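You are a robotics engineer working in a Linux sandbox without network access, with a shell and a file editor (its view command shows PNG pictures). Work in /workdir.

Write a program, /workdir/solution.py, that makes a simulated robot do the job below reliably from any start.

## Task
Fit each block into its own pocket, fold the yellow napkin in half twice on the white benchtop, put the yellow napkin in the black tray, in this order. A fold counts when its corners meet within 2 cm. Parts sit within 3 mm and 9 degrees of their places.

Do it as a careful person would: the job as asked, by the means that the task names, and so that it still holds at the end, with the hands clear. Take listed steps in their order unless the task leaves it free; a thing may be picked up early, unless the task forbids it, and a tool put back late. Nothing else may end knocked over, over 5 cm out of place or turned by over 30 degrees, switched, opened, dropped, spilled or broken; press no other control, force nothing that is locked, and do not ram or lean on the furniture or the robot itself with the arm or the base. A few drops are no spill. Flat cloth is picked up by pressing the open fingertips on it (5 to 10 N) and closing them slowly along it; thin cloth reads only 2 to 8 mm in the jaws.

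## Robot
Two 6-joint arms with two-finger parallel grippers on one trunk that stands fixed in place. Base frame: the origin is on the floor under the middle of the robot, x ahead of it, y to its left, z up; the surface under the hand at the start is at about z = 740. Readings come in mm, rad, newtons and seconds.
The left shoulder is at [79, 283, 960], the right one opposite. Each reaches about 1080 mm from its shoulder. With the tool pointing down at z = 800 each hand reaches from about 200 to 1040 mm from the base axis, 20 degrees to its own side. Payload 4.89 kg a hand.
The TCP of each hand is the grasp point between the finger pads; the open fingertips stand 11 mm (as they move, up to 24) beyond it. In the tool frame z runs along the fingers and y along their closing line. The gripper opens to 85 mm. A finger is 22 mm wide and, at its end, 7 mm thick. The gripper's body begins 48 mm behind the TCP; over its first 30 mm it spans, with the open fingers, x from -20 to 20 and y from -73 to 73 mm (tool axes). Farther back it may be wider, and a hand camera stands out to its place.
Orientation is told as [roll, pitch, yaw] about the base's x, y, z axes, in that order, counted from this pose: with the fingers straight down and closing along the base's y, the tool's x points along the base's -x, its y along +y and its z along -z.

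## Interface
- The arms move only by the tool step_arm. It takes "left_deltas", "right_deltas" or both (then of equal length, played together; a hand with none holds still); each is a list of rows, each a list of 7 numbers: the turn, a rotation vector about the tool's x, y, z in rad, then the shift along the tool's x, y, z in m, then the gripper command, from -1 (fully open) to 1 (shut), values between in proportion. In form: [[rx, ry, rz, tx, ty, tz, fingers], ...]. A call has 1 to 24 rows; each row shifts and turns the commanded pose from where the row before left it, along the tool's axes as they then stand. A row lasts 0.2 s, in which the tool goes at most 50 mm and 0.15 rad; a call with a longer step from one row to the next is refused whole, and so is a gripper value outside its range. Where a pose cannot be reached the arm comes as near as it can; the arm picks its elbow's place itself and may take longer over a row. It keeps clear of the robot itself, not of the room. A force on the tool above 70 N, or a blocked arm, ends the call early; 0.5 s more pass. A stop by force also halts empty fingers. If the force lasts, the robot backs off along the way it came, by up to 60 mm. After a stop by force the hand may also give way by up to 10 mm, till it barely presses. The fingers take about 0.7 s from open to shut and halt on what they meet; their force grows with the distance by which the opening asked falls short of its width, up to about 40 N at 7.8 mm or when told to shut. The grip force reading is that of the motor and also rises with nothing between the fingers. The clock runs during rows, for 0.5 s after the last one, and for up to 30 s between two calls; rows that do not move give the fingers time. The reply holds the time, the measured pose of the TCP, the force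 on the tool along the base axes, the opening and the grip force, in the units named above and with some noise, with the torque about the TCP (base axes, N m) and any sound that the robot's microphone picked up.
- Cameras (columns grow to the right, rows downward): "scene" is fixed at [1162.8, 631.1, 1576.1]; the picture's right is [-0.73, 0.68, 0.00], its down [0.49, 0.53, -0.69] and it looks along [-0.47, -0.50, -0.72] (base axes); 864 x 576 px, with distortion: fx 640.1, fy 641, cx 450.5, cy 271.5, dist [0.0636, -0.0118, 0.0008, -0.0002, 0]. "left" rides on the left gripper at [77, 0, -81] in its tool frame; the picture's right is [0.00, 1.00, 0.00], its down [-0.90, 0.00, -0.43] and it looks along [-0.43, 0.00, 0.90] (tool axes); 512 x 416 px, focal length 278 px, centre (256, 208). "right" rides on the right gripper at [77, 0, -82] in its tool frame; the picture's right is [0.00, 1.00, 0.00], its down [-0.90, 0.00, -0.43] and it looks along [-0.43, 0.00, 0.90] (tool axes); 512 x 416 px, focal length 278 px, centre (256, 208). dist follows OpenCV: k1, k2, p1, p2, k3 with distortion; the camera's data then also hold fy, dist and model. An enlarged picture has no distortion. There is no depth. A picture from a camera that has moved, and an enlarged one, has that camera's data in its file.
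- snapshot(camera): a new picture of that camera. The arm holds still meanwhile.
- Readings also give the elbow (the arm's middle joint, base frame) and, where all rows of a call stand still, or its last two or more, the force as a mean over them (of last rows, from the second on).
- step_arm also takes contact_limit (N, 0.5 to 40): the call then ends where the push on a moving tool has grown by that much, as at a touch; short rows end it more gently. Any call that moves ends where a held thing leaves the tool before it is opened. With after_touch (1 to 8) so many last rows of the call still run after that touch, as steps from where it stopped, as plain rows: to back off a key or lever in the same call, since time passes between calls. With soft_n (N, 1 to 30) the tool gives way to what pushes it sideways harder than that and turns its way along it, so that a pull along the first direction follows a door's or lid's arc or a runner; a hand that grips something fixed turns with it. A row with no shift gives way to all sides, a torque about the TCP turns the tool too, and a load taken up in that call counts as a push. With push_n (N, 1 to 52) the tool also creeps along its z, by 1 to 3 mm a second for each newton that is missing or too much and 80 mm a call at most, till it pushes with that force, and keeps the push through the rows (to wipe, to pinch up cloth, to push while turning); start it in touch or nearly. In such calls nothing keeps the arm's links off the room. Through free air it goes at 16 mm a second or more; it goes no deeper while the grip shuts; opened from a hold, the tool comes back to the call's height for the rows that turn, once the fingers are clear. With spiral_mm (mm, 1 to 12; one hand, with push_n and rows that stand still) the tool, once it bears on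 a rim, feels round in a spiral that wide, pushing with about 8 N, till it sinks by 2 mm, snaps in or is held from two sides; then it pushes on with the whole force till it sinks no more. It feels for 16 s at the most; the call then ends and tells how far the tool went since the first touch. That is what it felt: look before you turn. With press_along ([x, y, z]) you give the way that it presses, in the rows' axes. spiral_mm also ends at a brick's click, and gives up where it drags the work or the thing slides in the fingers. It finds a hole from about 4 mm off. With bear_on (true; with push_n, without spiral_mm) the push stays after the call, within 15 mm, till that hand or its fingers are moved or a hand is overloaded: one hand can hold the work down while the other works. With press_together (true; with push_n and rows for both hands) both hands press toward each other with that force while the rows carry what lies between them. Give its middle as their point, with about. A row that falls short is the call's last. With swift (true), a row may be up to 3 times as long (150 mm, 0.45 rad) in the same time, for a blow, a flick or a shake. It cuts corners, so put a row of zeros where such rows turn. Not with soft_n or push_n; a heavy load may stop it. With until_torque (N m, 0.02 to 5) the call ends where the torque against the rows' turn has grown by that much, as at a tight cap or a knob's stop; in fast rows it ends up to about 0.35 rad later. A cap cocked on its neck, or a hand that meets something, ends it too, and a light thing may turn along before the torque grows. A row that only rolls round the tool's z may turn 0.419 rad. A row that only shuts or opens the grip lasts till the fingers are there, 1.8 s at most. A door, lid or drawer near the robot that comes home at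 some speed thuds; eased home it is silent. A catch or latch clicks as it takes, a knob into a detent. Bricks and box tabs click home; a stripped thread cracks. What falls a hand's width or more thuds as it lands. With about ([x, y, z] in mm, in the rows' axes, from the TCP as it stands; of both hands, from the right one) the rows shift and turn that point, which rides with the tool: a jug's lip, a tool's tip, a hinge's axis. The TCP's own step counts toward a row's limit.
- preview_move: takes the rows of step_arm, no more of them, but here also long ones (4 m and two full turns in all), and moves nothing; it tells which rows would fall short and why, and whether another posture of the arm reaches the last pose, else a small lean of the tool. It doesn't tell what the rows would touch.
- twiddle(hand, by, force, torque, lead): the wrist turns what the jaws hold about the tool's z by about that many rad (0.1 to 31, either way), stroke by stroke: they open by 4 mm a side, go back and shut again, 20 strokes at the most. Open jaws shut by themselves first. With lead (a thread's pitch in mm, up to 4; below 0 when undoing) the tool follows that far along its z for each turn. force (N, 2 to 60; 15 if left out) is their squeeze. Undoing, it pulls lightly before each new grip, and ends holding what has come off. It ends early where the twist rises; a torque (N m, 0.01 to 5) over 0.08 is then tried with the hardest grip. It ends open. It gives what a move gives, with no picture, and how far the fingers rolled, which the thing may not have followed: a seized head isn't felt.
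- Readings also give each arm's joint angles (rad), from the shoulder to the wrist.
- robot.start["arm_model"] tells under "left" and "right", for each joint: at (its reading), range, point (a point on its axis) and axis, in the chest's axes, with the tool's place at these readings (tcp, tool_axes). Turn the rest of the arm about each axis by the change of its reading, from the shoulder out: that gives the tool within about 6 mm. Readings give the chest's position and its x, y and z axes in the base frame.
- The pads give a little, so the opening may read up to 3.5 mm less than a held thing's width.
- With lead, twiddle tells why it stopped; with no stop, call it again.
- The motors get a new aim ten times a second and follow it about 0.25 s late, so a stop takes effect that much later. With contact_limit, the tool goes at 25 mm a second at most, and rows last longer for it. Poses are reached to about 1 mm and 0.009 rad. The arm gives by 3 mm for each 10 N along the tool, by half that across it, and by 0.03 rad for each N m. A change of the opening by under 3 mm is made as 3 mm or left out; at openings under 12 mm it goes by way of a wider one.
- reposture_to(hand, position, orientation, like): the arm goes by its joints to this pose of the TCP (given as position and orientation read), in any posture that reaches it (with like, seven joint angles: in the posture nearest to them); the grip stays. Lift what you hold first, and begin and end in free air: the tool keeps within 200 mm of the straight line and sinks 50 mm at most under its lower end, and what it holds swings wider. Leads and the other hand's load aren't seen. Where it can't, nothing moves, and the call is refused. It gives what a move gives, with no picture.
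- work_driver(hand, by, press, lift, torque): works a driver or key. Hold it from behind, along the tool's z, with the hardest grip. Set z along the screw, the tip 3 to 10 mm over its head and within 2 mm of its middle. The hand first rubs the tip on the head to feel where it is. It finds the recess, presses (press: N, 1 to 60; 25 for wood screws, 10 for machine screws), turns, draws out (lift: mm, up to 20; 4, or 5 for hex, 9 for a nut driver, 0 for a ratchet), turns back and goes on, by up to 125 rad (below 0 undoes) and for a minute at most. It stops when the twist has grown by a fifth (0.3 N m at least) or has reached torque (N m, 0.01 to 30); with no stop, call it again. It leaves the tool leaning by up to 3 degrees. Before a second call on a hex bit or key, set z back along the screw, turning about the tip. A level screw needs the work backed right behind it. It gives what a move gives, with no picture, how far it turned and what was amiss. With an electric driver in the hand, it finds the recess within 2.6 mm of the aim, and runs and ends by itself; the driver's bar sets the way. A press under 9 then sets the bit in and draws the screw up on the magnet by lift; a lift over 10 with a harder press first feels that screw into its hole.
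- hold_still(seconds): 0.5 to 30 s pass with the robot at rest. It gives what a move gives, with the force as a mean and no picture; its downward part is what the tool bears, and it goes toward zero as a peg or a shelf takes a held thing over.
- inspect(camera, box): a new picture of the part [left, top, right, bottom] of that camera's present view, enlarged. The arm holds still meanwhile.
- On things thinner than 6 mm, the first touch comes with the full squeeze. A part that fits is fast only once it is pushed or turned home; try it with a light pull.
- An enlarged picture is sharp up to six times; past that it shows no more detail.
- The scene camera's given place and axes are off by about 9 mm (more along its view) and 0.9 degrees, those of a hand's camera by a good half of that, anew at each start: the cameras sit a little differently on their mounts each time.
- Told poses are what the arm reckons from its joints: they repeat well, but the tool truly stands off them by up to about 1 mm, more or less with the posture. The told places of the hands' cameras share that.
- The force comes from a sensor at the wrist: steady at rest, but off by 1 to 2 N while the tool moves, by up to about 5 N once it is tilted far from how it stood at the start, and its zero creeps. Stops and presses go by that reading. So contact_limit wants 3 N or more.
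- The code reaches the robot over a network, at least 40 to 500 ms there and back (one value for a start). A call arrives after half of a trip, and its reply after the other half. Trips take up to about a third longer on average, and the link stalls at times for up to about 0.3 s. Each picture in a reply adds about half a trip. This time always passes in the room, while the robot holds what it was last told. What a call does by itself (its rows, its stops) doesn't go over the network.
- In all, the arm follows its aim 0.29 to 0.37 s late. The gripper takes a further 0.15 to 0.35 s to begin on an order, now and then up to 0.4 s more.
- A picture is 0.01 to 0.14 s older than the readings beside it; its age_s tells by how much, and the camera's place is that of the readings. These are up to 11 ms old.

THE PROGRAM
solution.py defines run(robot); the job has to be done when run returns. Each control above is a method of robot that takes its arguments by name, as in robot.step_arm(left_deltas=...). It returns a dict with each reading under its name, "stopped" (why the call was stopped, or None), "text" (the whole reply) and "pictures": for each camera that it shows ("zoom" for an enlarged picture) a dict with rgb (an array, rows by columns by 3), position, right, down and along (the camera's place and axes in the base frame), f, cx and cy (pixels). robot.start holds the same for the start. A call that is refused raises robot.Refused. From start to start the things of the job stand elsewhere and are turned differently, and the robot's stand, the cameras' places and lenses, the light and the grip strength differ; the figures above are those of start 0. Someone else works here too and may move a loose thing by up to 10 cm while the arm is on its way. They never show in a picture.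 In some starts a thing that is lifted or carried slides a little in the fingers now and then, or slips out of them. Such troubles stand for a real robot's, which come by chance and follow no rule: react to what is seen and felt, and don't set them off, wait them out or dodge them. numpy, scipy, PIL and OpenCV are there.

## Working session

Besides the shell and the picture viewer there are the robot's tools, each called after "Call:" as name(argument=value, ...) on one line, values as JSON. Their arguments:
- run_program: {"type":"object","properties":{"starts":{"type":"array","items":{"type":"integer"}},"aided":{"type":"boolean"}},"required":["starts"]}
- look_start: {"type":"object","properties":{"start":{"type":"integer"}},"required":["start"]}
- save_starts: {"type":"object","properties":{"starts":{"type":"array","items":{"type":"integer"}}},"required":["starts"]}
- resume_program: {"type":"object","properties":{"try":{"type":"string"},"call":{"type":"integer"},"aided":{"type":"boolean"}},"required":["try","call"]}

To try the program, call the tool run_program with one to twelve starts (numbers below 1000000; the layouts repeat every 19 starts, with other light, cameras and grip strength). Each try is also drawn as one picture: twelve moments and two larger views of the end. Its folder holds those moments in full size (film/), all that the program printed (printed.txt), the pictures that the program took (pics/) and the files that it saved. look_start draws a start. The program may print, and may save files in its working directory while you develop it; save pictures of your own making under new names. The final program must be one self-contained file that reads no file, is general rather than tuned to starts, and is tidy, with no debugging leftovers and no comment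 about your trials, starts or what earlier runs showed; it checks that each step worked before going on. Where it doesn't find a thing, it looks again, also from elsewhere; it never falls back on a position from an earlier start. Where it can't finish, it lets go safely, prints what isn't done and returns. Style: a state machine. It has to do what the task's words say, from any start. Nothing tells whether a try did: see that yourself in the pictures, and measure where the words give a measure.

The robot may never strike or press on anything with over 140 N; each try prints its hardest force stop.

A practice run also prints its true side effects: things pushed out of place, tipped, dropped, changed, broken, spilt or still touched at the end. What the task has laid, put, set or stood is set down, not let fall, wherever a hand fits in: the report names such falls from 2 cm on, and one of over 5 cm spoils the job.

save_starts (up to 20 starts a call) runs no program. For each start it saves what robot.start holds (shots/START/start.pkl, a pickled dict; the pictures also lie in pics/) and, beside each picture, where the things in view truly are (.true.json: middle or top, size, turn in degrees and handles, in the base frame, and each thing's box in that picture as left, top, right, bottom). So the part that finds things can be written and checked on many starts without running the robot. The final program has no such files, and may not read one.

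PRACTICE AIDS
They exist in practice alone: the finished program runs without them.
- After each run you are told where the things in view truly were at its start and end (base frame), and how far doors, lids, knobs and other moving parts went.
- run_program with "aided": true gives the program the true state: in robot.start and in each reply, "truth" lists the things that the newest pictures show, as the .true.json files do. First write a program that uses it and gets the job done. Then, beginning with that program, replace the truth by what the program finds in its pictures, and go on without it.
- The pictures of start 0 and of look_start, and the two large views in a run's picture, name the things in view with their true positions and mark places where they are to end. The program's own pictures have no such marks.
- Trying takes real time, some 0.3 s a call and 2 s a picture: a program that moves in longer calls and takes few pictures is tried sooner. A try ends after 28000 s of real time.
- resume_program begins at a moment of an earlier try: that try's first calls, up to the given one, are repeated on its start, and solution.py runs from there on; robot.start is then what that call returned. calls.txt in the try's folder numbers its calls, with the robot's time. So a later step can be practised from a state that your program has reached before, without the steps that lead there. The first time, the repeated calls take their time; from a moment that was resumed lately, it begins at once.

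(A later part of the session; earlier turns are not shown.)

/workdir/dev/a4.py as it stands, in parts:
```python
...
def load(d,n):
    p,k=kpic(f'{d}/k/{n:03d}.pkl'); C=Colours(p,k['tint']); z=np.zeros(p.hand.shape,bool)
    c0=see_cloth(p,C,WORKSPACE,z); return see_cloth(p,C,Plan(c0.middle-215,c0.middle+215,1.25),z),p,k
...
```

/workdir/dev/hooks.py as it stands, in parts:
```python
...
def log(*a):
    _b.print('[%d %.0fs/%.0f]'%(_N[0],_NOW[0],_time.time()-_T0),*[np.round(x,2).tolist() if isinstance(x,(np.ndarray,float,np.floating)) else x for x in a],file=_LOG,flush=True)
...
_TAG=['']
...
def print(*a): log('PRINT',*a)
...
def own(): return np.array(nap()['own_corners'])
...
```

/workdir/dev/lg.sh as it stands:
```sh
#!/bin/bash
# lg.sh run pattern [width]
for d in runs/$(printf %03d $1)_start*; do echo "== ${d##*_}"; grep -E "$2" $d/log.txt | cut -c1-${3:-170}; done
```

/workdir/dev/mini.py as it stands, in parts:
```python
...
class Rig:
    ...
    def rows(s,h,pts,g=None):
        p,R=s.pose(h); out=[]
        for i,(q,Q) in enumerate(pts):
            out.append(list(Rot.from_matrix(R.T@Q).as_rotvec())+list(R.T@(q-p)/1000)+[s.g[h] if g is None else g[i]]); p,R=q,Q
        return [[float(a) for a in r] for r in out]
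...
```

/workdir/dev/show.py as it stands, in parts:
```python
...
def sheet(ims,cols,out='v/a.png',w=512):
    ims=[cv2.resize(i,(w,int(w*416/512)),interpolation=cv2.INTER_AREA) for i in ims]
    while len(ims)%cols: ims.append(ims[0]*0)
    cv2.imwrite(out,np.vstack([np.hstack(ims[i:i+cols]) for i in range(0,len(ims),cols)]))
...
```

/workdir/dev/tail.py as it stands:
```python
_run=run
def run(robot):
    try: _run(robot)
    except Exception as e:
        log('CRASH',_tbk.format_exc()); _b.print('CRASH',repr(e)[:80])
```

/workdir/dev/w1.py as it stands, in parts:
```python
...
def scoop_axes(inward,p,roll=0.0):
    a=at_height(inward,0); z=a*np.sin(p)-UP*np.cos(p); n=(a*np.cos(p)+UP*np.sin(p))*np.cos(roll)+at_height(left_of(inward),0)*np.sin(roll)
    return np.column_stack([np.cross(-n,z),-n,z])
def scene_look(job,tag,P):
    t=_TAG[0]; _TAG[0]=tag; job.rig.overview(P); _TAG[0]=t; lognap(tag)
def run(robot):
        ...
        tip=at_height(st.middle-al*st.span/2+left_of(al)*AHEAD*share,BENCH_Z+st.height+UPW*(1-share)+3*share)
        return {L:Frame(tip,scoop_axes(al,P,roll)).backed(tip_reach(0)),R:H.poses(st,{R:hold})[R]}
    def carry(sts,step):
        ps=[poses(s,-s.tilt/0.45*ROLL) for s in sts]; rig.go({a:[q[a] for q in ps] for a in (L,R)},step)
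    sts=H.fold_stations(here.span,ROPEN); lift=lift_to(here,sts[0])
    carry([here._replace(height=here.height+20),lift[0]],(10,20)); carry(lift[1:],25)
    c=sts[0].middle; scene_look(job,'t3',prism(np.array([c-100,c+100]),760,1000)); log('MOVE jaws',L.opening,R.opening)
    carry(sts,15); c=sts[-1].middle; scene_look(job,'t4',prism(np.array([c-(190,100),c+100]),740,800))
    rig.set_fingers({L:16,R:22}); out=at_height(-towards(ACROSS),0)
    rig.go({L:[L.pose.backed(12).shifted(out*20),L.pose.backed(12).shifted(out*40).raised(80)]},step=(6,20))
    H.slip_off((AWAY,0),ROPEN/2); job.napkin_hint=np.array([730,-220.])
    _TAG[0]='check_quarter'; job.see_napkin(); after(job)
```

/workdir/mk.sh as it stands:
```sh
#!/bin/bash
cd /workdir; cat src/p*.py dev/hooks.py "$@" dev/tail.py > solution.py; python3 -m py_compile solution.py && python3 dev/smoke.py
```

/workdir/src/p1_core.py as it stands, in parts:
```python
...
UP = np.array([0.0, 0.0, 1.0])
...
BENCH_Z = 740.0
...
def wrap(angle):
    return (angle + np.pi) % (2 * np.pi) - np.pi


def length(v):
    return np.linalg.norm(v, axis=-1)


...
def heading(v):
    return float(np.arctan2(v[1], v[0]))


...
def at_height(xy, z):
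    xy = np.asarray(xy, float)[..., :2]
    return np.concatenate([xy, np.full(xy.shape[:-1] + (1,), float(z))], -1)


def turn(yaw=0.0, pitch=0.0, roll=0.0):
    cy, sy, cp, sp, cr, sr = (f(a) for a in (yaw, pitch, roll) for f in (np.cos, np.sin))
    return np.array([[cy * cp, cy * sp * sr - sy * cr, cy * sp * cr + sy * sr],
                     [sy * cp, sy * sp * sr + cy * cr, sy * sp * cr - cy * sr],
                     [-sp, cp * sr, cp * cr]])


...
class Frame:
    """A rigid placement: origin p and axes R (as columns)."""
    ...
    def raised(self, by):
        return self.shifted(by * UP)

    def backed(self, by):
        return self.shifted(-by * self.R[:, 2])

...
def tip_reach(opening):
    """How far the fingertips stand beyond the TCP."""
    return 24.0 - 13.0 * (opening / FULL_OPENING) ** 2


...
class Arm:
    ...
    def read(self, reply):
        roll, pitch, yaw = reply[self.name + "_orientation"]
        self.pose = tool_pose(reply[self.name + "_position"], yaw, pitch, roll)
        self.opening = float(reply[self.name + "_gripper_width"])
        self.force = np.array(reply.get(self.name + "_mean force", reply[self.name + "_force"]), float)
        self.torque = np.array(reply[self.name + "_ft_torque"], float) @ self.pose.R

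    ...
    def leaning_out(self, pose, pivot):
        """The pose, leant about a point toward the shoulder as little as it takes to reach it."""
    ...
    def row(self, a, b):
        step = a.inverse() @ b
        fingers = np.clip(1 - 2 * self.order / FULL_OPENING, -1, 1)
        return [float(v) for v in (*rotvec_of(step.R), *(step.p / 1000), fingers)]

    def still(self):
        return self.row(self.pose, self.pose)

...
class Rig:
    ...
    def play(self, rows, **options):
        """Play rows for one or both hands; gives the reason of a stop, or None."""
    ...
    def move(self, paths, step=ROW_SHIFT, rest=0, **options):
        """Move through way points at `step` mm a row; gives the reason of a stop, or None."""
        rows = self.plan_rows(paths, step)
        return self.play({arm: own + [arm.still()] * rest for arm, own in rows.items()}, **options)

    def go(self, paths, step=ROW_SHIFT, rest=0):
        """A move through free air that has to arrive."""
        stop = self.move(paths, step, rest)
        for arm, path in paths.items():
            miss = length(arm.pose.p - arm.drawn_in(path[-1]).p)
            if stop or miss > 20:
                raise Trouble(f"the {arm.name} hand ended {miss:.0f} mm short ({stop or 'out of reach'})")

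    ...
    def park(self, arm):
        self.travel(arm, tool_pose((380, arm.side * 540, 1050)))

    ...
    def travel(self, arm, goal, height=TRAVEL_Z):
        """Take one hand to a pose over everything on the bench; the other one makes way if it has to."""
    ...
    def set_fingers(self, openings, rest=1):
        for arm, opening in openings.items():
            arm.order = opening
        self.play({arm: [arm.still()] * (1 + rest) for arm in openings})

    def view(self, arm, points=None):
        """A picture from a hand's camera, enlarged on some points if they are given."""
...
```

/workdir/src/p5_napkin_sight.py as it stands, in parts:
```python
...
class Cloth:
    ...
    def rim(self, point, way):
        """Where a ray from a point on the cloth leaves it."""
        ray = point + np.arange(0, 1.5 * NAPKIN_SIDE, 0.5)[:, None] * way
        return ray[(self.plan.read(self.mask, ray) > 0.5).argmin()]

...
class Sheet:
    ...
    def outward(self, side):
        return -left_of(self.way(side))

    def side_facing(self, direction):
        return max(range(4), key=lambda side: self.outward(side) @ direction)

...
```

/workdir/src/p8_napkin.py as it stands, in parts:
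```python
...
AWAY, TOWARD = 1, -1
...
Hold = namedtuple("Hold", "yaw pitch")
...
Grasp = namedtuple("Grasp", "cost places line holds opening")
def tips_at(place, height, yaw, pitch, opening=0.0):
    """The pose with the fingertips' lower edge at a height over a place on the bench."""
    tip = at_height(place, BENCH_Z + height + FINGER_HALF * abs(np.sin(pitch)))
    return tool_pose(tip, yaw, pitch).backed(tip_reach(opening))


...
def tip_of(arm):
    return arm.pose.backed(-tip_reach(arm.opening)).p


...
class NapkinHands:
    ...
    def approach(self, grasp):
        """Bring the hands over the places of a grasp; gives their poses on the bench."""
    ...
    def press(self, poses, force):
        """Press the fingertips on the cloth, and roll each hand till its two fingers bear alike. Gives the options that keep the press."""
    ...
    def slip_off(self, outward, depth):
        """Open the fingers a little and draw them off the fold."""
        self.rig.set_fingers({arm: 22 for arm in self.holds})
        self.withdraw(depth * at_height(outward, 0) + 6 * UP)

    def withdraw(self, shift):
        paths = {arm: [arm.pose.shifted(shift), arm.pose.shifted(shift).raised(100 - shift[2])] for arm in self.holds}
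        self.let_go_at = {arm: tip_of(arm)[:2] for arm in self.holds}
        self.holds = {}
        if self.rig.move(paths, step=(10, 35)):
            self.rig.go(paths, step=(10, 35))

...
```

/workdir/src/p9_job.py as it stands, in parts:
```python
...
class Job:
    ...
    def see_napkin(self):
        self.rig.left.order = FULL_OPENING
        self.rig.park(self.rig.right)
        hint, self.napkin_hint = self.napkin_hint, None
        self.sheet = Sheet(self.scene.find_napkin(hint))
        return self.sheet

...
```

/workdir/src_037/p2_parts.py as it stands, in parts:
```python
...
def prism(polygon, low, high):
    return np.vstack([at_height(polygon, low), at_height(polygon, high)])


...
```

```bash
cd /workdir; cat src/p1_core.py
```

```text
"""Fit nine blocks into their pockets, fold the napkin twice and lay it in the tray.

Lengths are in mm, angles in rad, and places in the robot's base frame.
"""
from collections import namedtuple
from enum import Enum, auto
from itertools import product

import cv2
import numpy as np
from scipy import ndimage
from scipy.optimize import least_squares
from scipy.spatial.transform import Rotation

# ---------------------------------------------------------------- geometry

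UP = np.array([0.0, 0.0, 1.0])
FINGERS_DOWN = np.diag([-1.0, 1.0, -1.0])
BENCH_Z = 740.0


class Trouble(Exception):
    """A step did not work out; the text says what was seen or felt."""


def wrap(angle):
    return (angle + np.pi) % (2 * np.pi) - np.pi


def length(v):
    return np.linalg.norm(v, axis=-1)


def unit(v):
    v = np.asarray(v, float)
    return v / np.maximum(length(v), 1e-9)[..., None]


def heading(v):
    return float(np.arctan2(v[1], v[0]))


def towards(angle):
    return np.array([np.cos(angle), np.sin(angle)])


def left_of(v):
    return np.stack([-v[..., 1], v[..., 0]], -1)


def at_height(xy, z):
    xy = np.asarray(xy, float)[..., :2]
    return np.concatenate([xy, np.full(xy.shape[:-1] + (1,), float(z))], -1)


def turn(yaw=0.0, pitch=0.0, roll=0.0):
    cy, sy, cp, sp, cr, sr = (f(a) for a in (yaw, pitch, roll) for f in (np.cos, np.sin))
    return np.array([[cy * cp, cy * sp * sr - sy * cr, cy * sp * cr + sy * sr],
                     [sy * cp, sy * sp * sr + cy * cr, sy * sp * cr - cy * sr],
                     [-sp, cp * sr, cp * cr]])


def spin(rotvec):
    return cv2.Rodrigues(np.asarray(rotvec, float))[0]


def rotvec_of(axes):
    return Rotation.from_matrix(axes).as_rotvec()


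class Frame:
    """A rigid placement: origin p and axes R (as columns)."""

    def __init__(self, p, R=None):
        self.p = np.array(p, float)
        self.R = np.eye(3) if R is None else np.array(R, float)

    def __matmul__(self, other):
        return Frame(self.p + self.R @ other.p, self.R @ other.R)

    def inverse(self):
        return Frame(-self.R.T @ self.p, self.R.T)

    def carry(self, points):
        return np.asarray(points, float) @ self.R.T + self.p

    def local(self, points):
        return (np.asarray(points, float) - self.p) @ self.R

    def shifted(self, by):
        return Frame(self.p + by, self.R)

    def raised(self, by):
        return self.shifted(by * UP)

    def backed(self, by):
        return self.shifted(-by * self.R[:, 2])

    @property
    def yaw(self):
        return heading(self.R[:, 0])

    @property
    def lean(self):
        return float(np.arccos(np.clip(abs(self.R[2, 2]), 0, 1)))


def tool_pose(p, yaw=0.0, pitch=0.0, roll=0.0):
    return Frame(p, turn(yaw, pitch, roll) @ FINGERS_DOWN)


def tool_angles(pose):
    m = pose.R @ FINGERS_DOWN
    return np.array([np.arctan2(m[1, 0], m[0, 0]), -np.arcsin(np.clip(m[2, 0], -1, 1)),
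                     np.arctan2(m[2, 1], m[2, 2])])


def straight_down(pose):
    """The way down, in a tool's axes."""
    return [float(v) for v in -pose.R[2]]


def outside_by(polygon, points):
    """Signed distance of points from a convex, anticlockwise polygon (a lower bound outside)."""
    normals = -left_of(unit(np.roll(polygon, -1, 0) - polygon))
    return (points @ normals.T - (polygon * normals).sum(1)).max(-1)


def hull_of(points):
    return cv2.convexHull(np.float32(points))[:, 0].astype(float)


# ---------------------------------------------------------------- cameras

class Picture:
    """An image with its camera; `fix` corrects the told camera place, in the camera's own axes."""

    def __init__(self, data, fix=None):
        self.rgb = np.asarray(data["rgb"])
        axes = np.column_stack([data["right"], data["down"], data["along"]])
        u, _, vt = np.linalg.svd(axes)
        self.told = Frame(data["position"], u @ vt)
        self.camera = self.told if fix is None else self.told @ fix
        self.f = np.array([data["f"], data.get("fy", data["f"])], float)
        self.centre = np.array([data["cx"], data["cy"]], float) - 0.5
        self.size = np.array(self.rgb.shape[1::-1])
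        if np.any(data.get("dist", 0)):
            matrix = np.array([[self.f[0], 0, self.centre[0]], [0, self.f[1], self.centre[1]], [0, 0, 1]])
            self.rgb = cv2.undistort(self.rgb, matrix, np.asarray(data["dist"], float))
        self.hand = np.zeros(self.rgb.shape[:2], bool)
        self.tool = None

    def pixels(self, points, camera=None):
        q = (camera or self.camera).local(points)
        return self.centre + self.f * q[..., :2] / np.maximum(q[..., 2:], 1.0)

    def rays(self, pixels):
        q = (np.asarray(pixels, float) - self.centre) / self.f
        return unit(at_height(q, 1.0) @ self.camera.R.T)

    def on_level(self, pixels, z):
        d = self.rays(pixels)
        return self.camera.p + d * (z - self.camera.p[2]) / np.minimum(d[..., 2:], -1e-3)

    def scale_at(self, point):
        """Pixels to the mm at a point."""
        return self.f[0] / max(self.camera.local(point)[2], 1.0)

    def shows(self, pixels, margin=2):
        inside = ((pixels >= margin) & (pixels <= self.size - 1 - margin)).all(-1)
        ij = np.clip(np.round(pixels), 0, self.size - 1).astype(int)
        return inside & ~self.hand[ij[..., 1], ij[..., 0]]

    def outline_mask(self, points):
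        mask = np.zeros(self.rgb.shape[:2], np.uint8)
        hull = hull_of(np.clip(self.pixels(points), -4000, 4000))
        cv2.fillConvexPoly(mask, np.int32(np.round(hull * 8)), 1, shift=3)
        return mask > 0


def sample(image, pixels):
    """Bilinear samples of an image at an array of (column, row) places."""
    pixels = np.float32(pixels)
    flat = pixels.reshape(-1, 2)
    grid = np.resize(flat, (len(flat) // 1000 + 1, 1000, 2))
    values = cv2.remap(image, grid, None, cv2.INTER_LINEAR, borderMode=cv2.BORDER_REPLICATE)
    return values.reshape((-1,) + image.shape[2:])[:len(flat)].reshape(pixels.shape[:-1] + image.shape[2:])


# ---------------------------------------------------------------- the robot

FULL_OPENING = 85.0
ROW_TURN = 0.14
ROW_SHIFT = 46.0
TRAVEL_Z = BENCH_Z + 125
HAND_BALLS = np.array([(0, y, z, r) for y, z, r in ((22, 8, 16), (34, -25, 22), (36, -62, 32)) for y in (-y, y)]
                      + [(0, 0, -100, 45), (0, 0, -150, 45), (0, 0, -195, 45), (80, 0, -88, 36), (-48, 0, -110, 34)])

Posture = namedtuple("Posture", "azimuth stretch twist across wrist")


def tip_reach(opening):
    """How far the fingertips stand beyond the TCP."""
    return 24.0 - 13.0 * (opening / FULL_OPENING) ** 2


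def box_corners(x, y, z):
    return np.array([(a, b, c) for a in x for b in y for c in z], float)


def hand_boxes(opening):
    """Finger pads, finger links, body and camera as (x, y, z) ranges in the tool frame."""
    tip, pad = tip_reach(opening), opening / 2
    boxes = [((-38, 38), (-45, 45), (-150, -60)), ((-20, 20), (-66, 66), (-80, -42)),
             ((55, 105), (-24, 24), (-110, -62)), ((-70, -35), (-30, 30), (-140, -80))]
    for s in (-1, 1):
        boxes.append(((-11, 11), (s * pad, s * (pad + 8)), (tip - 38, tip)))
        boxes.append(((-14, 14), (s * pad, s * (pad + 28)), (-45, tip - 36)))
    return boxes


class Arm:
    """One arm: its reach, its readings and its camera's mount."""

    def __init__(self, name, start):
        model = start["arm_model"][name]
        points = np.array(model["point"], float)
        axes = np.array(model["axis"], float)
        tcp = np.array(model["tcp"], float)
        across = unit(axes[1])

        def in_plane(v):
            return float(length(v - (v @ across) * across))

        self.name = name
        self.side = 1 if name == "left" else -1
        self.base = np.array(start["chest position"], float) + at_height(points[0], points[1][2])
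        self.upper, self.fore = in_plane(points[3] - points[1]), in_plane(points[4] - points[3])
        self.span = self.upper + self.fore
        self.offset = abs(float((tcp - points[0]) @ across))
        self.wrist = abs(float((points[6] - points[5]) @ axes[5]))
        self.hand_length = abs(float((tcp - points[5]) @ axes[6]))
        self.twist_limit = float(model["range"][6][1])
        self.read(start)
        self.order = self.opening
        self.mount = self.pose.inverse() @ Picture(start["pictures"][name]).told
        self.fix = Frame([0, 0, 0])

    def read(self, reply):
        roll, pitch, yaw = reply[self.name + "_orientation"]
        self.pose = tool_pose(reply[self.name + "_position"], yaw, pitch, roll)
        self.opening = float(reply[self.name + "_gripper_width"])
        self.force = np.array(reply.get(self.name + "_mean force", reply[self.name + "_force"]), float)
        self.torque = np.array(reply[self.name + "_ft_torque"], float) @ self.pose.R

    def posture(self, pose):
        """The arm plane's azimuth, the stretch from shoulder to wrist, the last joint's angle, the
        fingers' part across the arm plane and the place of the middle wrist joint."""
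        z = pose.R[:, 2]
        w = pose.p - self.hand_length * z - self.base
        azimuth = heading(w) + self.side * np.arcsin(min(1.0, self.offset / max(np.hypot(w[0], w[1]), 1.0)))
        c, s = np.cos(azimuth), np.sin(azimuth)
        u = unit([-z[2] * c, -z[2] * s, z[0] * c + z[1] * s])
        w = w - self.wrist * u
        twist = -wrap(np.pi - np.arctan2(u @ pose.R[:, 1], u @ pose.R[:, 0]))
        return Posture(azimuth, np.hypot(w[0] * c + w[1] * s, w[2]), twist, z[1] * c - z[0] * s, self.base + w)

    def slack(self, pose):
        """How much farther the arm could stretch; below zero where the pose is out of reach."""
        posture = self.posture(pose)
        if abs(posture.twist) > self.twist_limit - 0.04 or abs(posture.across) > 0.9 or posture.stretch < 150:
            return -1000.0
        return self.span - posture.stretch

    def bulk(self, pose):
        """Balls (x, y, z, radius) that enclose the hand, the wrist and the forearm."""
        posture = self.posture(pose)
        out = at_height(towards(posture.azimuth), 0)
        root = posture.wrist + self.side * self.offset * np.cross(UP, out)
        rise = np.arctan2((root - self.base)[2], (root - self.base) @ out)
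        rise += np.arccos(np.clip((self.upper ** 2 + posture.stretch ** 2 - self.fore ** 2)
                                  / (2 * self.upper * posture.stretch), -1, 1))
        elbow = self.base + self.upper * (np.cos(rise) * out + np.sin(rise) * UP)
        joints = [pose.backed(self.hand_length).p, posture.wrist, root, elbow]
        links = np.vstack([np.linspace(a, b, n) for a, b, n in zip(joints, joints[1:], (3, 4, 9))])
        return np.vstack([np.c_[pose.carry(HAND_BALLS[:, :3]), HAND_BALLS[:, 3]], np.c_[links, np.repeat((56, 74), (8, 8))]])

    def ground_room(self, pose):
        """How far the wrist and the forearm keep above the things on the bench."""
        links = self.bulk(pose)[len(HAND_BALLS):]
        return float((links[:, 2] - links[:, 3]).min() - BENCH_Z - 50)

    def leaning_out(self, pose, pivot):
        """The pose, leant about a point toward the shoulder as little as it takes to reach it."""
        axis = np.cross(at_height(towards(self.posture(pose).azimuth), 0), UP)
        for lean in np.arange(0, 1.3, 0.05):
            leant = Frame(pivot, spin(lean * axis)) @ pose.shifted(-pivot)
            if self.posture(leant).stretch < self.span - 15:
                break
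        return leant

    def facing(self, target, distance, yaw=None):
        """A pose from which the camera has a good view of a target."""
        yaw = self.posture(tool_pose(target)).azimuth if yaw is None else yaw
        return self.leaning_out(tool_pose(target, yaw).backed(distance), np.asarray(target, float))

    def reaches(self, *poses, margin=6.0):
        return all(self.slack(pose) >= margin for pose in poses)

    def angles(self, pose):
        """Yaw, pitch and roll, with the yaw counted so that the wrist never winds past its stop."""
        posture, angles = self.posture(pose), tool_angles(pose)
        angles[0] = posture.azimuth + posture.twist + wrap(angles[0] - posture.azimuth - posture.twist)
        return angles

    def drawn_in(self, pose):
        """The pose, drawn toward the shoulder as far as it takes to reach it."""
        inward = at_height(unit((self.base - pose.p)[:2]), 0)
        for _ in range(60):
            excess = self.posture(pose).stretch - self.span + 5
            if excess <= 0:
                break
            pose = pose.shifted(inward * max(excess, 1.0))
        return pose

    def between(self, a, b, fractions):
        first, last = self.angles(a), self.angles(b)
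        return [self.drawn_in(tool_pose(a.p + (b.p - a.p) * t, *(first + (last - first) * t)))
                for t in fractions]

    def rows_needed(self, a, b, step):
        return max(length(b.p - a.p) / step, length(self.angles(b) - self.angles(a)) / ROW_TURN)

    def row(self, a, b):
        step = a.inverse() @ b
        fingers = np.clip(1 - 2 * self.order / FULL_OPENING, -1, 1)
        return [float(v) for v in (*rotvec_of(step.R), *(step.p / 1000), fingers)]

    def still(self):
        return self.row(self.pose, self.pose)

    def hand_mask(self, picture):
        """Where this hand's own fingers show in its camera's picture."""
        mask = np.zeros(picture.rgb.shape[:2], bool)
        for x, y, z in hand_boxes(self.opening)[4:]:
            grown = [(min(r) - 1.5, max(r) + 1.5) for r in (x, y, z)]
            mask |= picture.outline_mask(picture.tool.carry(box_corners(*grown)))
        for x, y, z in [((-20, 20), (-75, 75), (-70, -36))]:
            mask |= picture.outline_mask(picture.tool.carry(box_corners(x, y, z)))
        return mask


class Rig:
    """The robot's controls, in terms of poses and pictures."""

    def __init__(self, robot):
        self.robot = robot
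        self.left, self.right = self.arms = [Arm(name, robot.start) for name in ("left", "right")]
        self.lens = {name: Picture(data) for name, data in robot.start["pictures"].items()}
        self.reply = robot.start

    def other(self, arm):
        return self.right if arm is self.left else self.left

    def arm_gap(self, poses):
        """The room between the two arms, with one or both at the given poses."""
        a, b = (arm.bulk(poses.get(arm, arm.pose)) for arm in self.arms)
        return float((length(a[:, None, :3] - b[:, :3]) - a[:, None, 3] - b[:, 3]).min())

    def call(self, control, **arguments):
        try:
            reply = getattr(self.robot, control)(**arguments)
        except self.robot.Refused as refusal:
            raise Trouble(f"{control} was refused: {refusal}") from None
        if "left_position" in reply:
            self.reply = reply
            for arm in self.arms:
                arm.read(reply)
        return reply

    def play(self, rows, **options):
        """Play rows for one or both hands; gives the reason of a stop, or None."""
< truncated lines 383-403 >
...gth(every[:, 3:6]).max() < 0.0495:
                    break
                count += 1 + count // 5
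            for arm in paths:
                rows[arm] += new[arm]
                here[arm] = poses[arm][-1]
        return rows

    def move(self, paths, step=ROW_SHIFT, rest=0, **options):
        """Move through way points at `step` mm a row; gives the reason of a stop, or None."""
        rows = self.plan_rows(paths, step)
        return self.play({arm: own + [arm.still()] * rest for arm, own in rows.items()}, **options)

    def go(self, paths, step=ROW_SHIFT, rest=0):
        """A move through free air that has to arrive."""
        stop = self.move(paths, step, rest)
        for arm, path in paths.items():
            miss = length(arm.pose.p - arm.drawn_in(path[-1]).p)
            if stop or miss > 20:
                raise Trouble(f"the {arm.name} hand ended {miss:.0f} mm short ({stop or 'out of reach'})")

    def crossing(self, arm, goal, height):
        """Way points that rise to a safe height, cross over and come down on the goal."""
        return [arm.pose.raised(max(0.0, height - arm.pose.p[2])),
                goal.raised(max(0.0, height - goal.p[2])), goal]

    def park(self, arm):
        self.travel(arm, tool_pose((380, arm.side * 540, 1050)))

    def clear_way(self, paths):
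        """Whether the arms keep apart along these way points."""
        here = {arm: arm.pose for arm in paths}
        for goals in zip(*paths.values()):
            legs = {arm: arm.between(here[arm], goal, (0.25, 0.5, 0.75, 1)) for arm, goal in zip(paths, goals)}
            if any(self.arm_gap(dict(zip(legs, poses))) < 5 for poses in zip(*legs.values())):
                return False
            here = dict(zip(paths, goals))
        return True

    def travel(self, arm, goal, height=TRAVEL_Z):
        """Take one hand to a pose over everything on the bench; the other one makes way if it has to."""
        path = self.crossing(arm, goal, height)
        if not self.clear_way({arm: path}):
            other = self.other(arm)
            aside = other.pose.shifted((0, other.side * 150, 0))
            self.go({other: self.crossing(other, aside, height)[:2] + [tool_pose((380, other.side * 540, 1050))]})
        self.go({arm: path}, rest=1)

    def travel_both(self, goals, height=TRAVEL_Z):
        paths = {arm: self.crossing(arm, goal, height) for arm, goal in goals.items()}
        if not self.clear_way(paths):
            paths = {arm: self.crossing(arm, goal.shifted((0, arm.side * 120, 0)), height)[:2] + paths[arm][1:]
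                     for arm, goal in goals.items()}
        self.go(paths)

    def set_fingers(self, openings, rest=1):
        for arm, opening in openings.items():
            arm.order = opening
        self.play({arm: [arm.still()] * (1 + rest) for arm in openings})

    def view(self, arm, points=None):
        """A picture from a hand's camera, enlarged on some points if they are given."""
        if points is None:
            data = self.call("snapshot", camera=arm.name)["pictures"][arm.name]
        else:
            box = self.box_round(self.lens[arm.name], arm.pose @ arm.mount @ arm.fix, points)
            data = self.call("inspect", camera=arm.name, box=box)["pictures"]["zoom"]
        picture = Picture(data, arm.fix)
        picture.tool = picture.told @ arm.mount.inverse()
        picture.hand = arm.hand_mask(picture)
        return picture

    def overview(self, points=None):
        """A picture from the fixed camera, enlarged on some points if they are given."""
        if points is None:
            return Picture(self.call("snapshot", camera="scene")["pictures"]["scene"])
        box = self.box_round(self.lens["scene"], self.lens["scene"].camera, points)
        return Picture(self.call("inspect", camera="scene", box=box)["pictures"]["zoom"])

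    @staticmethod
    def box_round(lens, camera, points):
        pixels = np.clip(lens.pixels(points, camera), 0, lens.size)
        low, high = pixels.min(0), pixels.max(0)
        half = lens.size * np.clip(((high - low) / lens.size).max(), 1 / 6, 1) / 2
        middle = np.clip((low + high) / 2, half, lens.size - half)
        return [int(round(v)) for v in (*(middle - half), *(middle + half))]
```

```bash
cd /workdir
python3 dev/sh.py 4 380 67_15 t1,t2,t3,t4,check_quarter,s_check_quarter; dev/lg.sh 67 'MOVE|NAP|GAPS' 200; python3 - <<'E'
import json,glob
for s in range(19):
    T={}
    for f in glob.glob(f'shots/{s}/pics/*.true.json')+glob.glob(f'shots/{s}/*.true.json'):
        d=json.load(open(f)); d=d if isinstance(d,list) else d.get('things',d)
        for t in d:
            T[t['name']]=t
    tr=T.get('kit tray'); b=[t for n,t in T.items() if 'board' in n]
    print(s,'front',round(tr['top'][0]-195),'tray_y',round(tr['top'][1]),'yaw',tr.get('yaw'),'board',[np for np in (b[0].get('top') or b[0].get('centre'))[:2]] if b else None)
E
```

```text
== start15
[6 762s/12] NAP  [[622, -47, 741], [615, -48, 748], [618, -378, 751], [611, -380, 751]] open 0.51 top 751.0
[20 808s/112] MOVE left jaws 1.9
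[24 815s/141] NAP t3 [[569, -122, 814], [576, -117, 824], [492, -117, 831], [496, -120, 816]] open 0.11 top 965.0
[24 815s/141] MOVE jaws 1.9 3.0
[27 822s/180] NAP t4 [[684, -112, 744], [698, -106, 741], [703, -122, 751], [695, -112, 749]] open 0.22 top 794.0
[36 843s/217] NAP check_quarter [[682, -111, 744], [697, -105, 741], [692, -117, 750], [690, -111, 750]] open 0.26 top 770.0
[36 843s/217] GAPS check_quarter [16, 13, 10, 15, 12, 6] MAX 16
[56 884s/346] NAP check_tray [[694, -423, 749], [709, -414, 745], [690, -448, 753], [687, -442, 751]] open 0.27 top 764.0
[56 884s/346] GAPS check_tray [17, 25, 20, 39, 36, 7] MAX 40
0 front 575 tray_y -335 yaw -90.0 board [870.0, 206.0]
1 front 425 tray_y -385 yaw -90.0 board [864.0, 245.0]
2 front 475 tray_y -335 yaw -90.0 board [846.0, 208.0]
3 front 475 tray_y -485 yaw -90.0 board [728.0, 160.0]
4 front 425 tray_y -335 yaw -90.0 board [885.0, 152.0]
5 front 225 tray_y -435 yaw -90.0 board [712.0, 170.0]
6 front 525 tray_y -335 yaw -90.0 board [874.0, 238.0]
7 front 475 tray_y -385 yaw -90.0 board [807.0, 142.0]
8 front 275 tray_y -485 yaw -90.0 board [607.0, 133.0]
9 front 425 tray_y -335 yaw -90.0 board [846.0, 225.0]
10 front 425 tray_y -285 yaw -90.0 board [824.0, 242.0]
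11 front 575 tray_y -335 yaw -90.0 board [1011.0, 255.0]
12 front 475 tray_y -485 yaw -90.0 board [888.0, 245.0]
13 front 375 tray_y -335 yaw -90.0 board [714.0, 231.0]
14 front 575 tray_y -485 yaw -90.0 board [858.0, 168.0]
15 front 575 tray_y -485 yaw -90.0 board [955.0, 77.0]
16 front 575 tray_y -385 yaw -90.0 board [984.0, 212.0]
17 front 475 tray_y -435 yaw -90.0 board [875.0, 127.0]
18 front 475 tray_y -435 yaw -90.0 board [813.0, 282.0]
```

View /workdir/v/a.png

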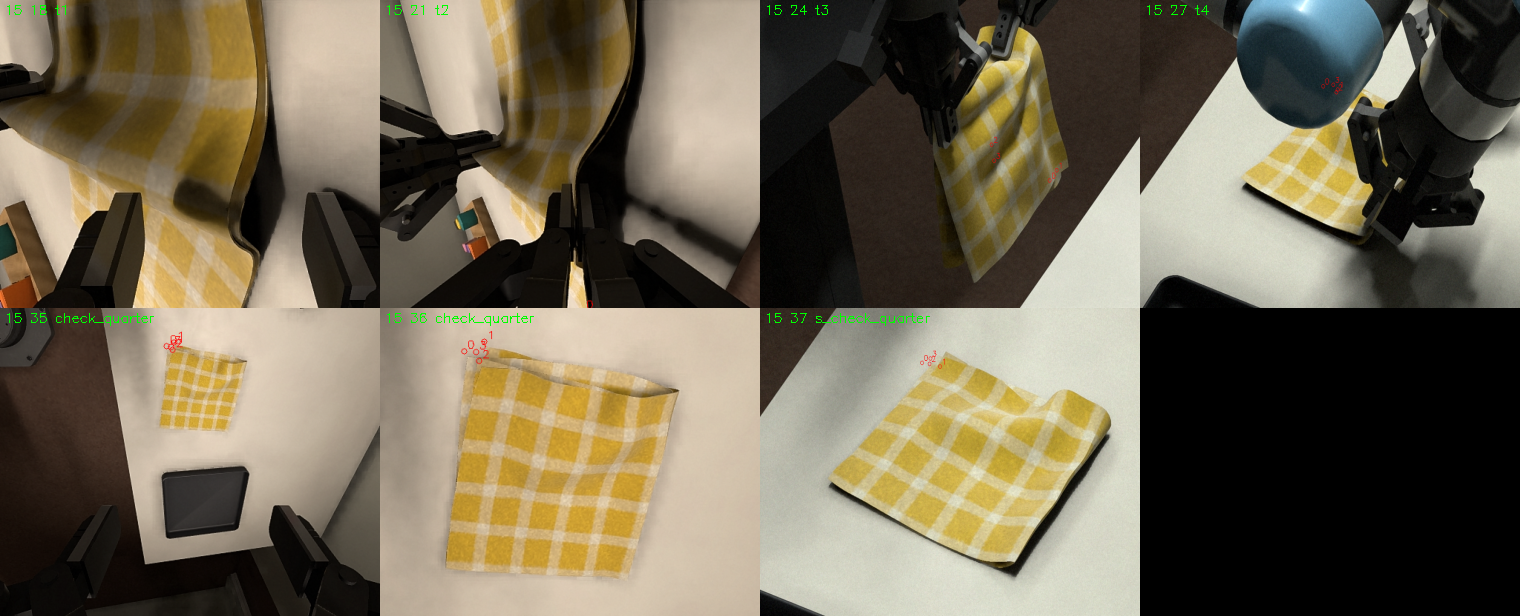

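```bash
cd /workdir; python3 - <<'E'
s=open('dev/w1.py').read()
s=s.replace("""    H.slip_off((AWAY,0),ROPEN/2); job.napkin_hint""","""    H.slip_off((AWAY,0),ROPEN/2); pat(job,lt2[:2]+(-6,-4)); job.napkin_hint""").replace("""    rig.set_fingers({L:16,R:22});""","""    lt2=tip_of(L); rig.set_fingers({L:16,R:22});""")
open('dev/w1.py','w').write(s)
E
cat > dev/z4.py <<'E'
def look(job,tag,c,r=130,z=800):
    scene_look(job,tag,prism(np.array([np.array(c[:2])-r,np.array(c[:2])+r]),720,z)); O=own(); log('MOVE',tag,np.int32(np.round(O[1:]-O[0])).tolist(),'gap %.0f'%length(O[:,None]-O).max())
def pat(job,place):
    H,rig=job.napkin_hands,job.rig; L=rig.left; L.order=0; rig.park(rig.right)
    pose=tips_at(place,0,0,0); pose=L.leaning_out(pose,at_height(place,740)); look(job,'t5',place-(80,70))
    rig.travel(L,pose.raised(55)); rig.move({L:[pose.raised(-6)]},step=6,contact_limit=12); rig.go({L:[L.pose.raised(80)]})
def slide(job,place,by,angle=0.0,yaw=0.0,opening=70):
    H,rig=job.napkin_hands,job.rig; R=rig.right
    g=Grasp(0,{R:place},yaw,{R:Hold(0,0)},opening); poses=H.approach(g); opt=H.press(poses,9); p0=R.pose
    n=int(max(length(by)/8,abs(angle)/0.09))+1
    ps=[Frame(p0.p+at_height(np.array(by)*t,0),turn(angle*t)@p0.R) for t in np.linspace(0,1,n+1)]
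    rig.play({R:[R.row(a,b) for a,b in zip(ps,ps[1:])]+[R.still()]},**opt); H.withdraw(20*UP)
def stow3(job):
    H,rig=job.napkin_hands,job.rig; sheet=job.sheet; R=rig.right; front=job.scene.front; rig.park(rig.left)
    k=sheet.side_facing((-1,0)); out=sheet.outward(k); edge=sheet.cloth.rim(sheet.corners.mean(0),out); ang=-wrap(heading(-out)); _TAG[0]='stow'
    goal=np.array([front-OVER,edge[1]]); slide(job,edge-55*out,goal+(55,0)-(edge-55*out),ang,-ang); look(job,'t6',goal+(80,0))
    a=np.array([1.0,0])
    def pp(x,y,h,opening,p=SP):
        A=scoop_axes(a,p); return Frame(np.array([x,y,BENCH_Z+h])-A[:,1]*opening/2,A).backed(tip_reach(opening))
    y=goal[1]; R.order=85; rig.travel(R,pp(front-50,y,20,85)); rig.go({R:[pp(front-50,y,-42,85),pp(front-6,y,-42,85)]},step=10,rest=1)
    _TAG[0]='t7'; rig.view(R)
    rig.go({R:[pp(front-6,y,4,85),pp(front-2,y,10,85)]},step=6,rest=1); rig.view(R)
    os_=(*np.linspace(85,13,10),0); rows=[]
    for b,R.order in zip(os_,os_[1:]): rows.append(R.row(pp(front-2,y,10,b),pp(front-2,y,10,max(R.order,4))))
    rig.play({R:rows+[R.still()]*2}); rig.view(R); log('MOVE jaws',R.opening); look(job,'t8',goal+(60,0))
    t=job.scene.tray.p; H.holds={R:Hold(0,0)}
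    rig.go({R:[pp(front+10,y,80,0,0.6),pp(front+60,y,205,0,0.3)]},step=12); look(job,'t8',(front+60,y),90,960)
    rig.go({R:[pp(t[0]+100,t[1],205,0,0.3),pp(t[0]+90,t[1],160,0,0.3)]},step=20,rest=2); look(job,'t8',t+(40,0,0),130,900)
    rig.go({R:[pp(t[0]+40,t[1],125,0,0.45),pp(t[0]-25,t[1],55,0,0.6),pp(t[0]-58,t[1],20,0,0.6)]},step=10,rest=1); look(job,'t8',t)
    rig.set_fingers({R:18}); rig.go({R:[R.pose.backed(25),R.pose.backed(45).raised(80)]},step=(8,30)); H.holds={}
    job.napkin_hint=t[:2]; _TAG[0]='check_tray'; job.see_napkin(); look(job,'t9',t)
E
cat > dev/w2.py <<'E'
P=0.85; LOPEN=48; ROPEN=70; RLEAN=0.1; STAGES=[(26,0)]; LOW=1.5; DEPTH=14; AHEAD=24; UPW=20; ROLL=1.4; OVER=27; SP=0.95
def after(job):
    stow3(job)
E
./mk.sh dev/resume521.py dev/w1.py dev/z4.py dev/w2.py
```

```text
smoke ok
```

Call:
resume_program(try="049_start15", call=386, aided=true)

```text
start 15: the program ran to its end; ended at 906 s after 74 calls; force stops 0; side effects: none; picture: runs/068_start15/film.png
truly, at the start (base frame, mm): block board middle [955.0, 77.0, 750.0], turned 40.0 degrees; square block middle [925.0, 253.0, 761.0], turned 166.0 degrees; round block middle [708.0, 32.0, 761.0], turned -103.0 degrees; hexagonal block middle [652.0, -49.0, 761.0], turned -45.0 degrees; triangular block middle [817.0, 362.0, 761.0], turned 133.0 degrees; oblong block middle [677.0, 112.0, 761.0], turned -30.0 degrees; half-round block middle [810.0, 13.0, 761.0], turned -86.0 degrees; pentagonal block middle [741.0, 303.0, 761.0], turned 18.0 degrees; oval block middle [792.0, 108.0, 761.0], turned -159.0 degrees; trapezoid block middle [647.0, 395.0, 761.0], turned -75.0 degrees; yellow napkin middle [818.0, -199.0, 760.0], its own corners [[808.0,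 -108.0, 741.0], [742.0, -179.0, 741.0], [819.0, -292.0, 741.0], [905.0, -139.0, 741.0]], 27% lying open; white benchtop top [925.0, -150.0, 740.0], turned -90.0 degrees; kit tray top [770.0, -485.0, 744.0], turned -90.0 degrees; black tray middle [770.0, -485.0, 755.0], turned -90.0 degrees
truly, at the end (base frame, mm): block board middle [955.0, 77.0, 750.0], turned 40.0 degrees; square block middle [877.0, 84.0, 768.0], turned 129.0 degrees; round block middle [919.0, 119.0, 768.0], turned -95.0 degrees; hexagonal block middle [962.0, 155.0, 768.0], turned -21.0 degrees; triangular block middle [910.0, 37.0, 768.0], turned 160.0 degrees; oblong block middle [955.0, 77.0, 768.0], turned 39.0 degrees; half-round block middle [997.0, 114.0, 768.0], turned 40.0 degrees; pentagonal block middle [948.0, 0.0, 768.0], turned -33.0 degrees; oval block middle [990.0, 34.0, 768.0], turned -141.0 degrees; trapezoid block middle [1034.0, 69.0, 768.0], turned 40.0 degrees; yellow napkin middle [764.0, -517.0, 747.0], its own corners [[680.0, -446.0, 746.0], [692.0, -435.0, 745.0], [690.0, -446.0, 752.0], [683.0, -442.0, 748.0]], 27% lying open; white benchtop top [925.0, -150.0, 740.0], turned -90.0 degrees; kit tray top [771.0, -520.0, 744.0], turned -90.0 degrees; black tray middle [771.0, -520.0, 755.0], turned -90.0 degrees
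```

```bash
cd /workdir; dev/lg.sh 68 'MOVE|GAPS|CRASH|Trouble' 200; python3 dev/sh.py 5 310 68_15 t5,s_check_quarter,t6,t7,t8,t9
```

```text
== start15
[18 797s/130] MOVE left jaws 1.9
[22 803s/166] MOVE jaws 1.9 3.0
[31 824s/252] MOVE t5 [[12, 6, -2], [8, -4, 7], [5, 2, 6]] gap 14
[38 838s/276] GAPS check_quarter [14, 11, 7, 14, 13, 6] MAX 14
[47 860s/313] MOVE t6 [[12, 9, 0], [4, -2, 8], [1, 3, 4]] gap 16
[54 874s/338] MOVE jaws 3.0
[55 874s/339] MOVE t8 [[12, 10, -10], [5, -2, 3], [1, 3, 1]] gap 19
[57 879s/365] MOVE t8 [[10, -34, -39], [17, 34, 16], [3, 28, 13]] gap 88
[60 886s/391] MOVE t8 [[12, -39, -41], [19, 31, 15], [6, 26, 12]] gap 90
[62 891s/420] MOVE t8 [[9, 11, -16], [8, -1, 2], [2, 3, 0]] gap 22
[68 905s/443] GAPS check_tray [16, 11, 5, 13, 11, 9] MAX 16
[70 905s/445] MOVE t9 [[12, 11, -1], [10, 0, 6], [3, 4, 2]] gap 16
```

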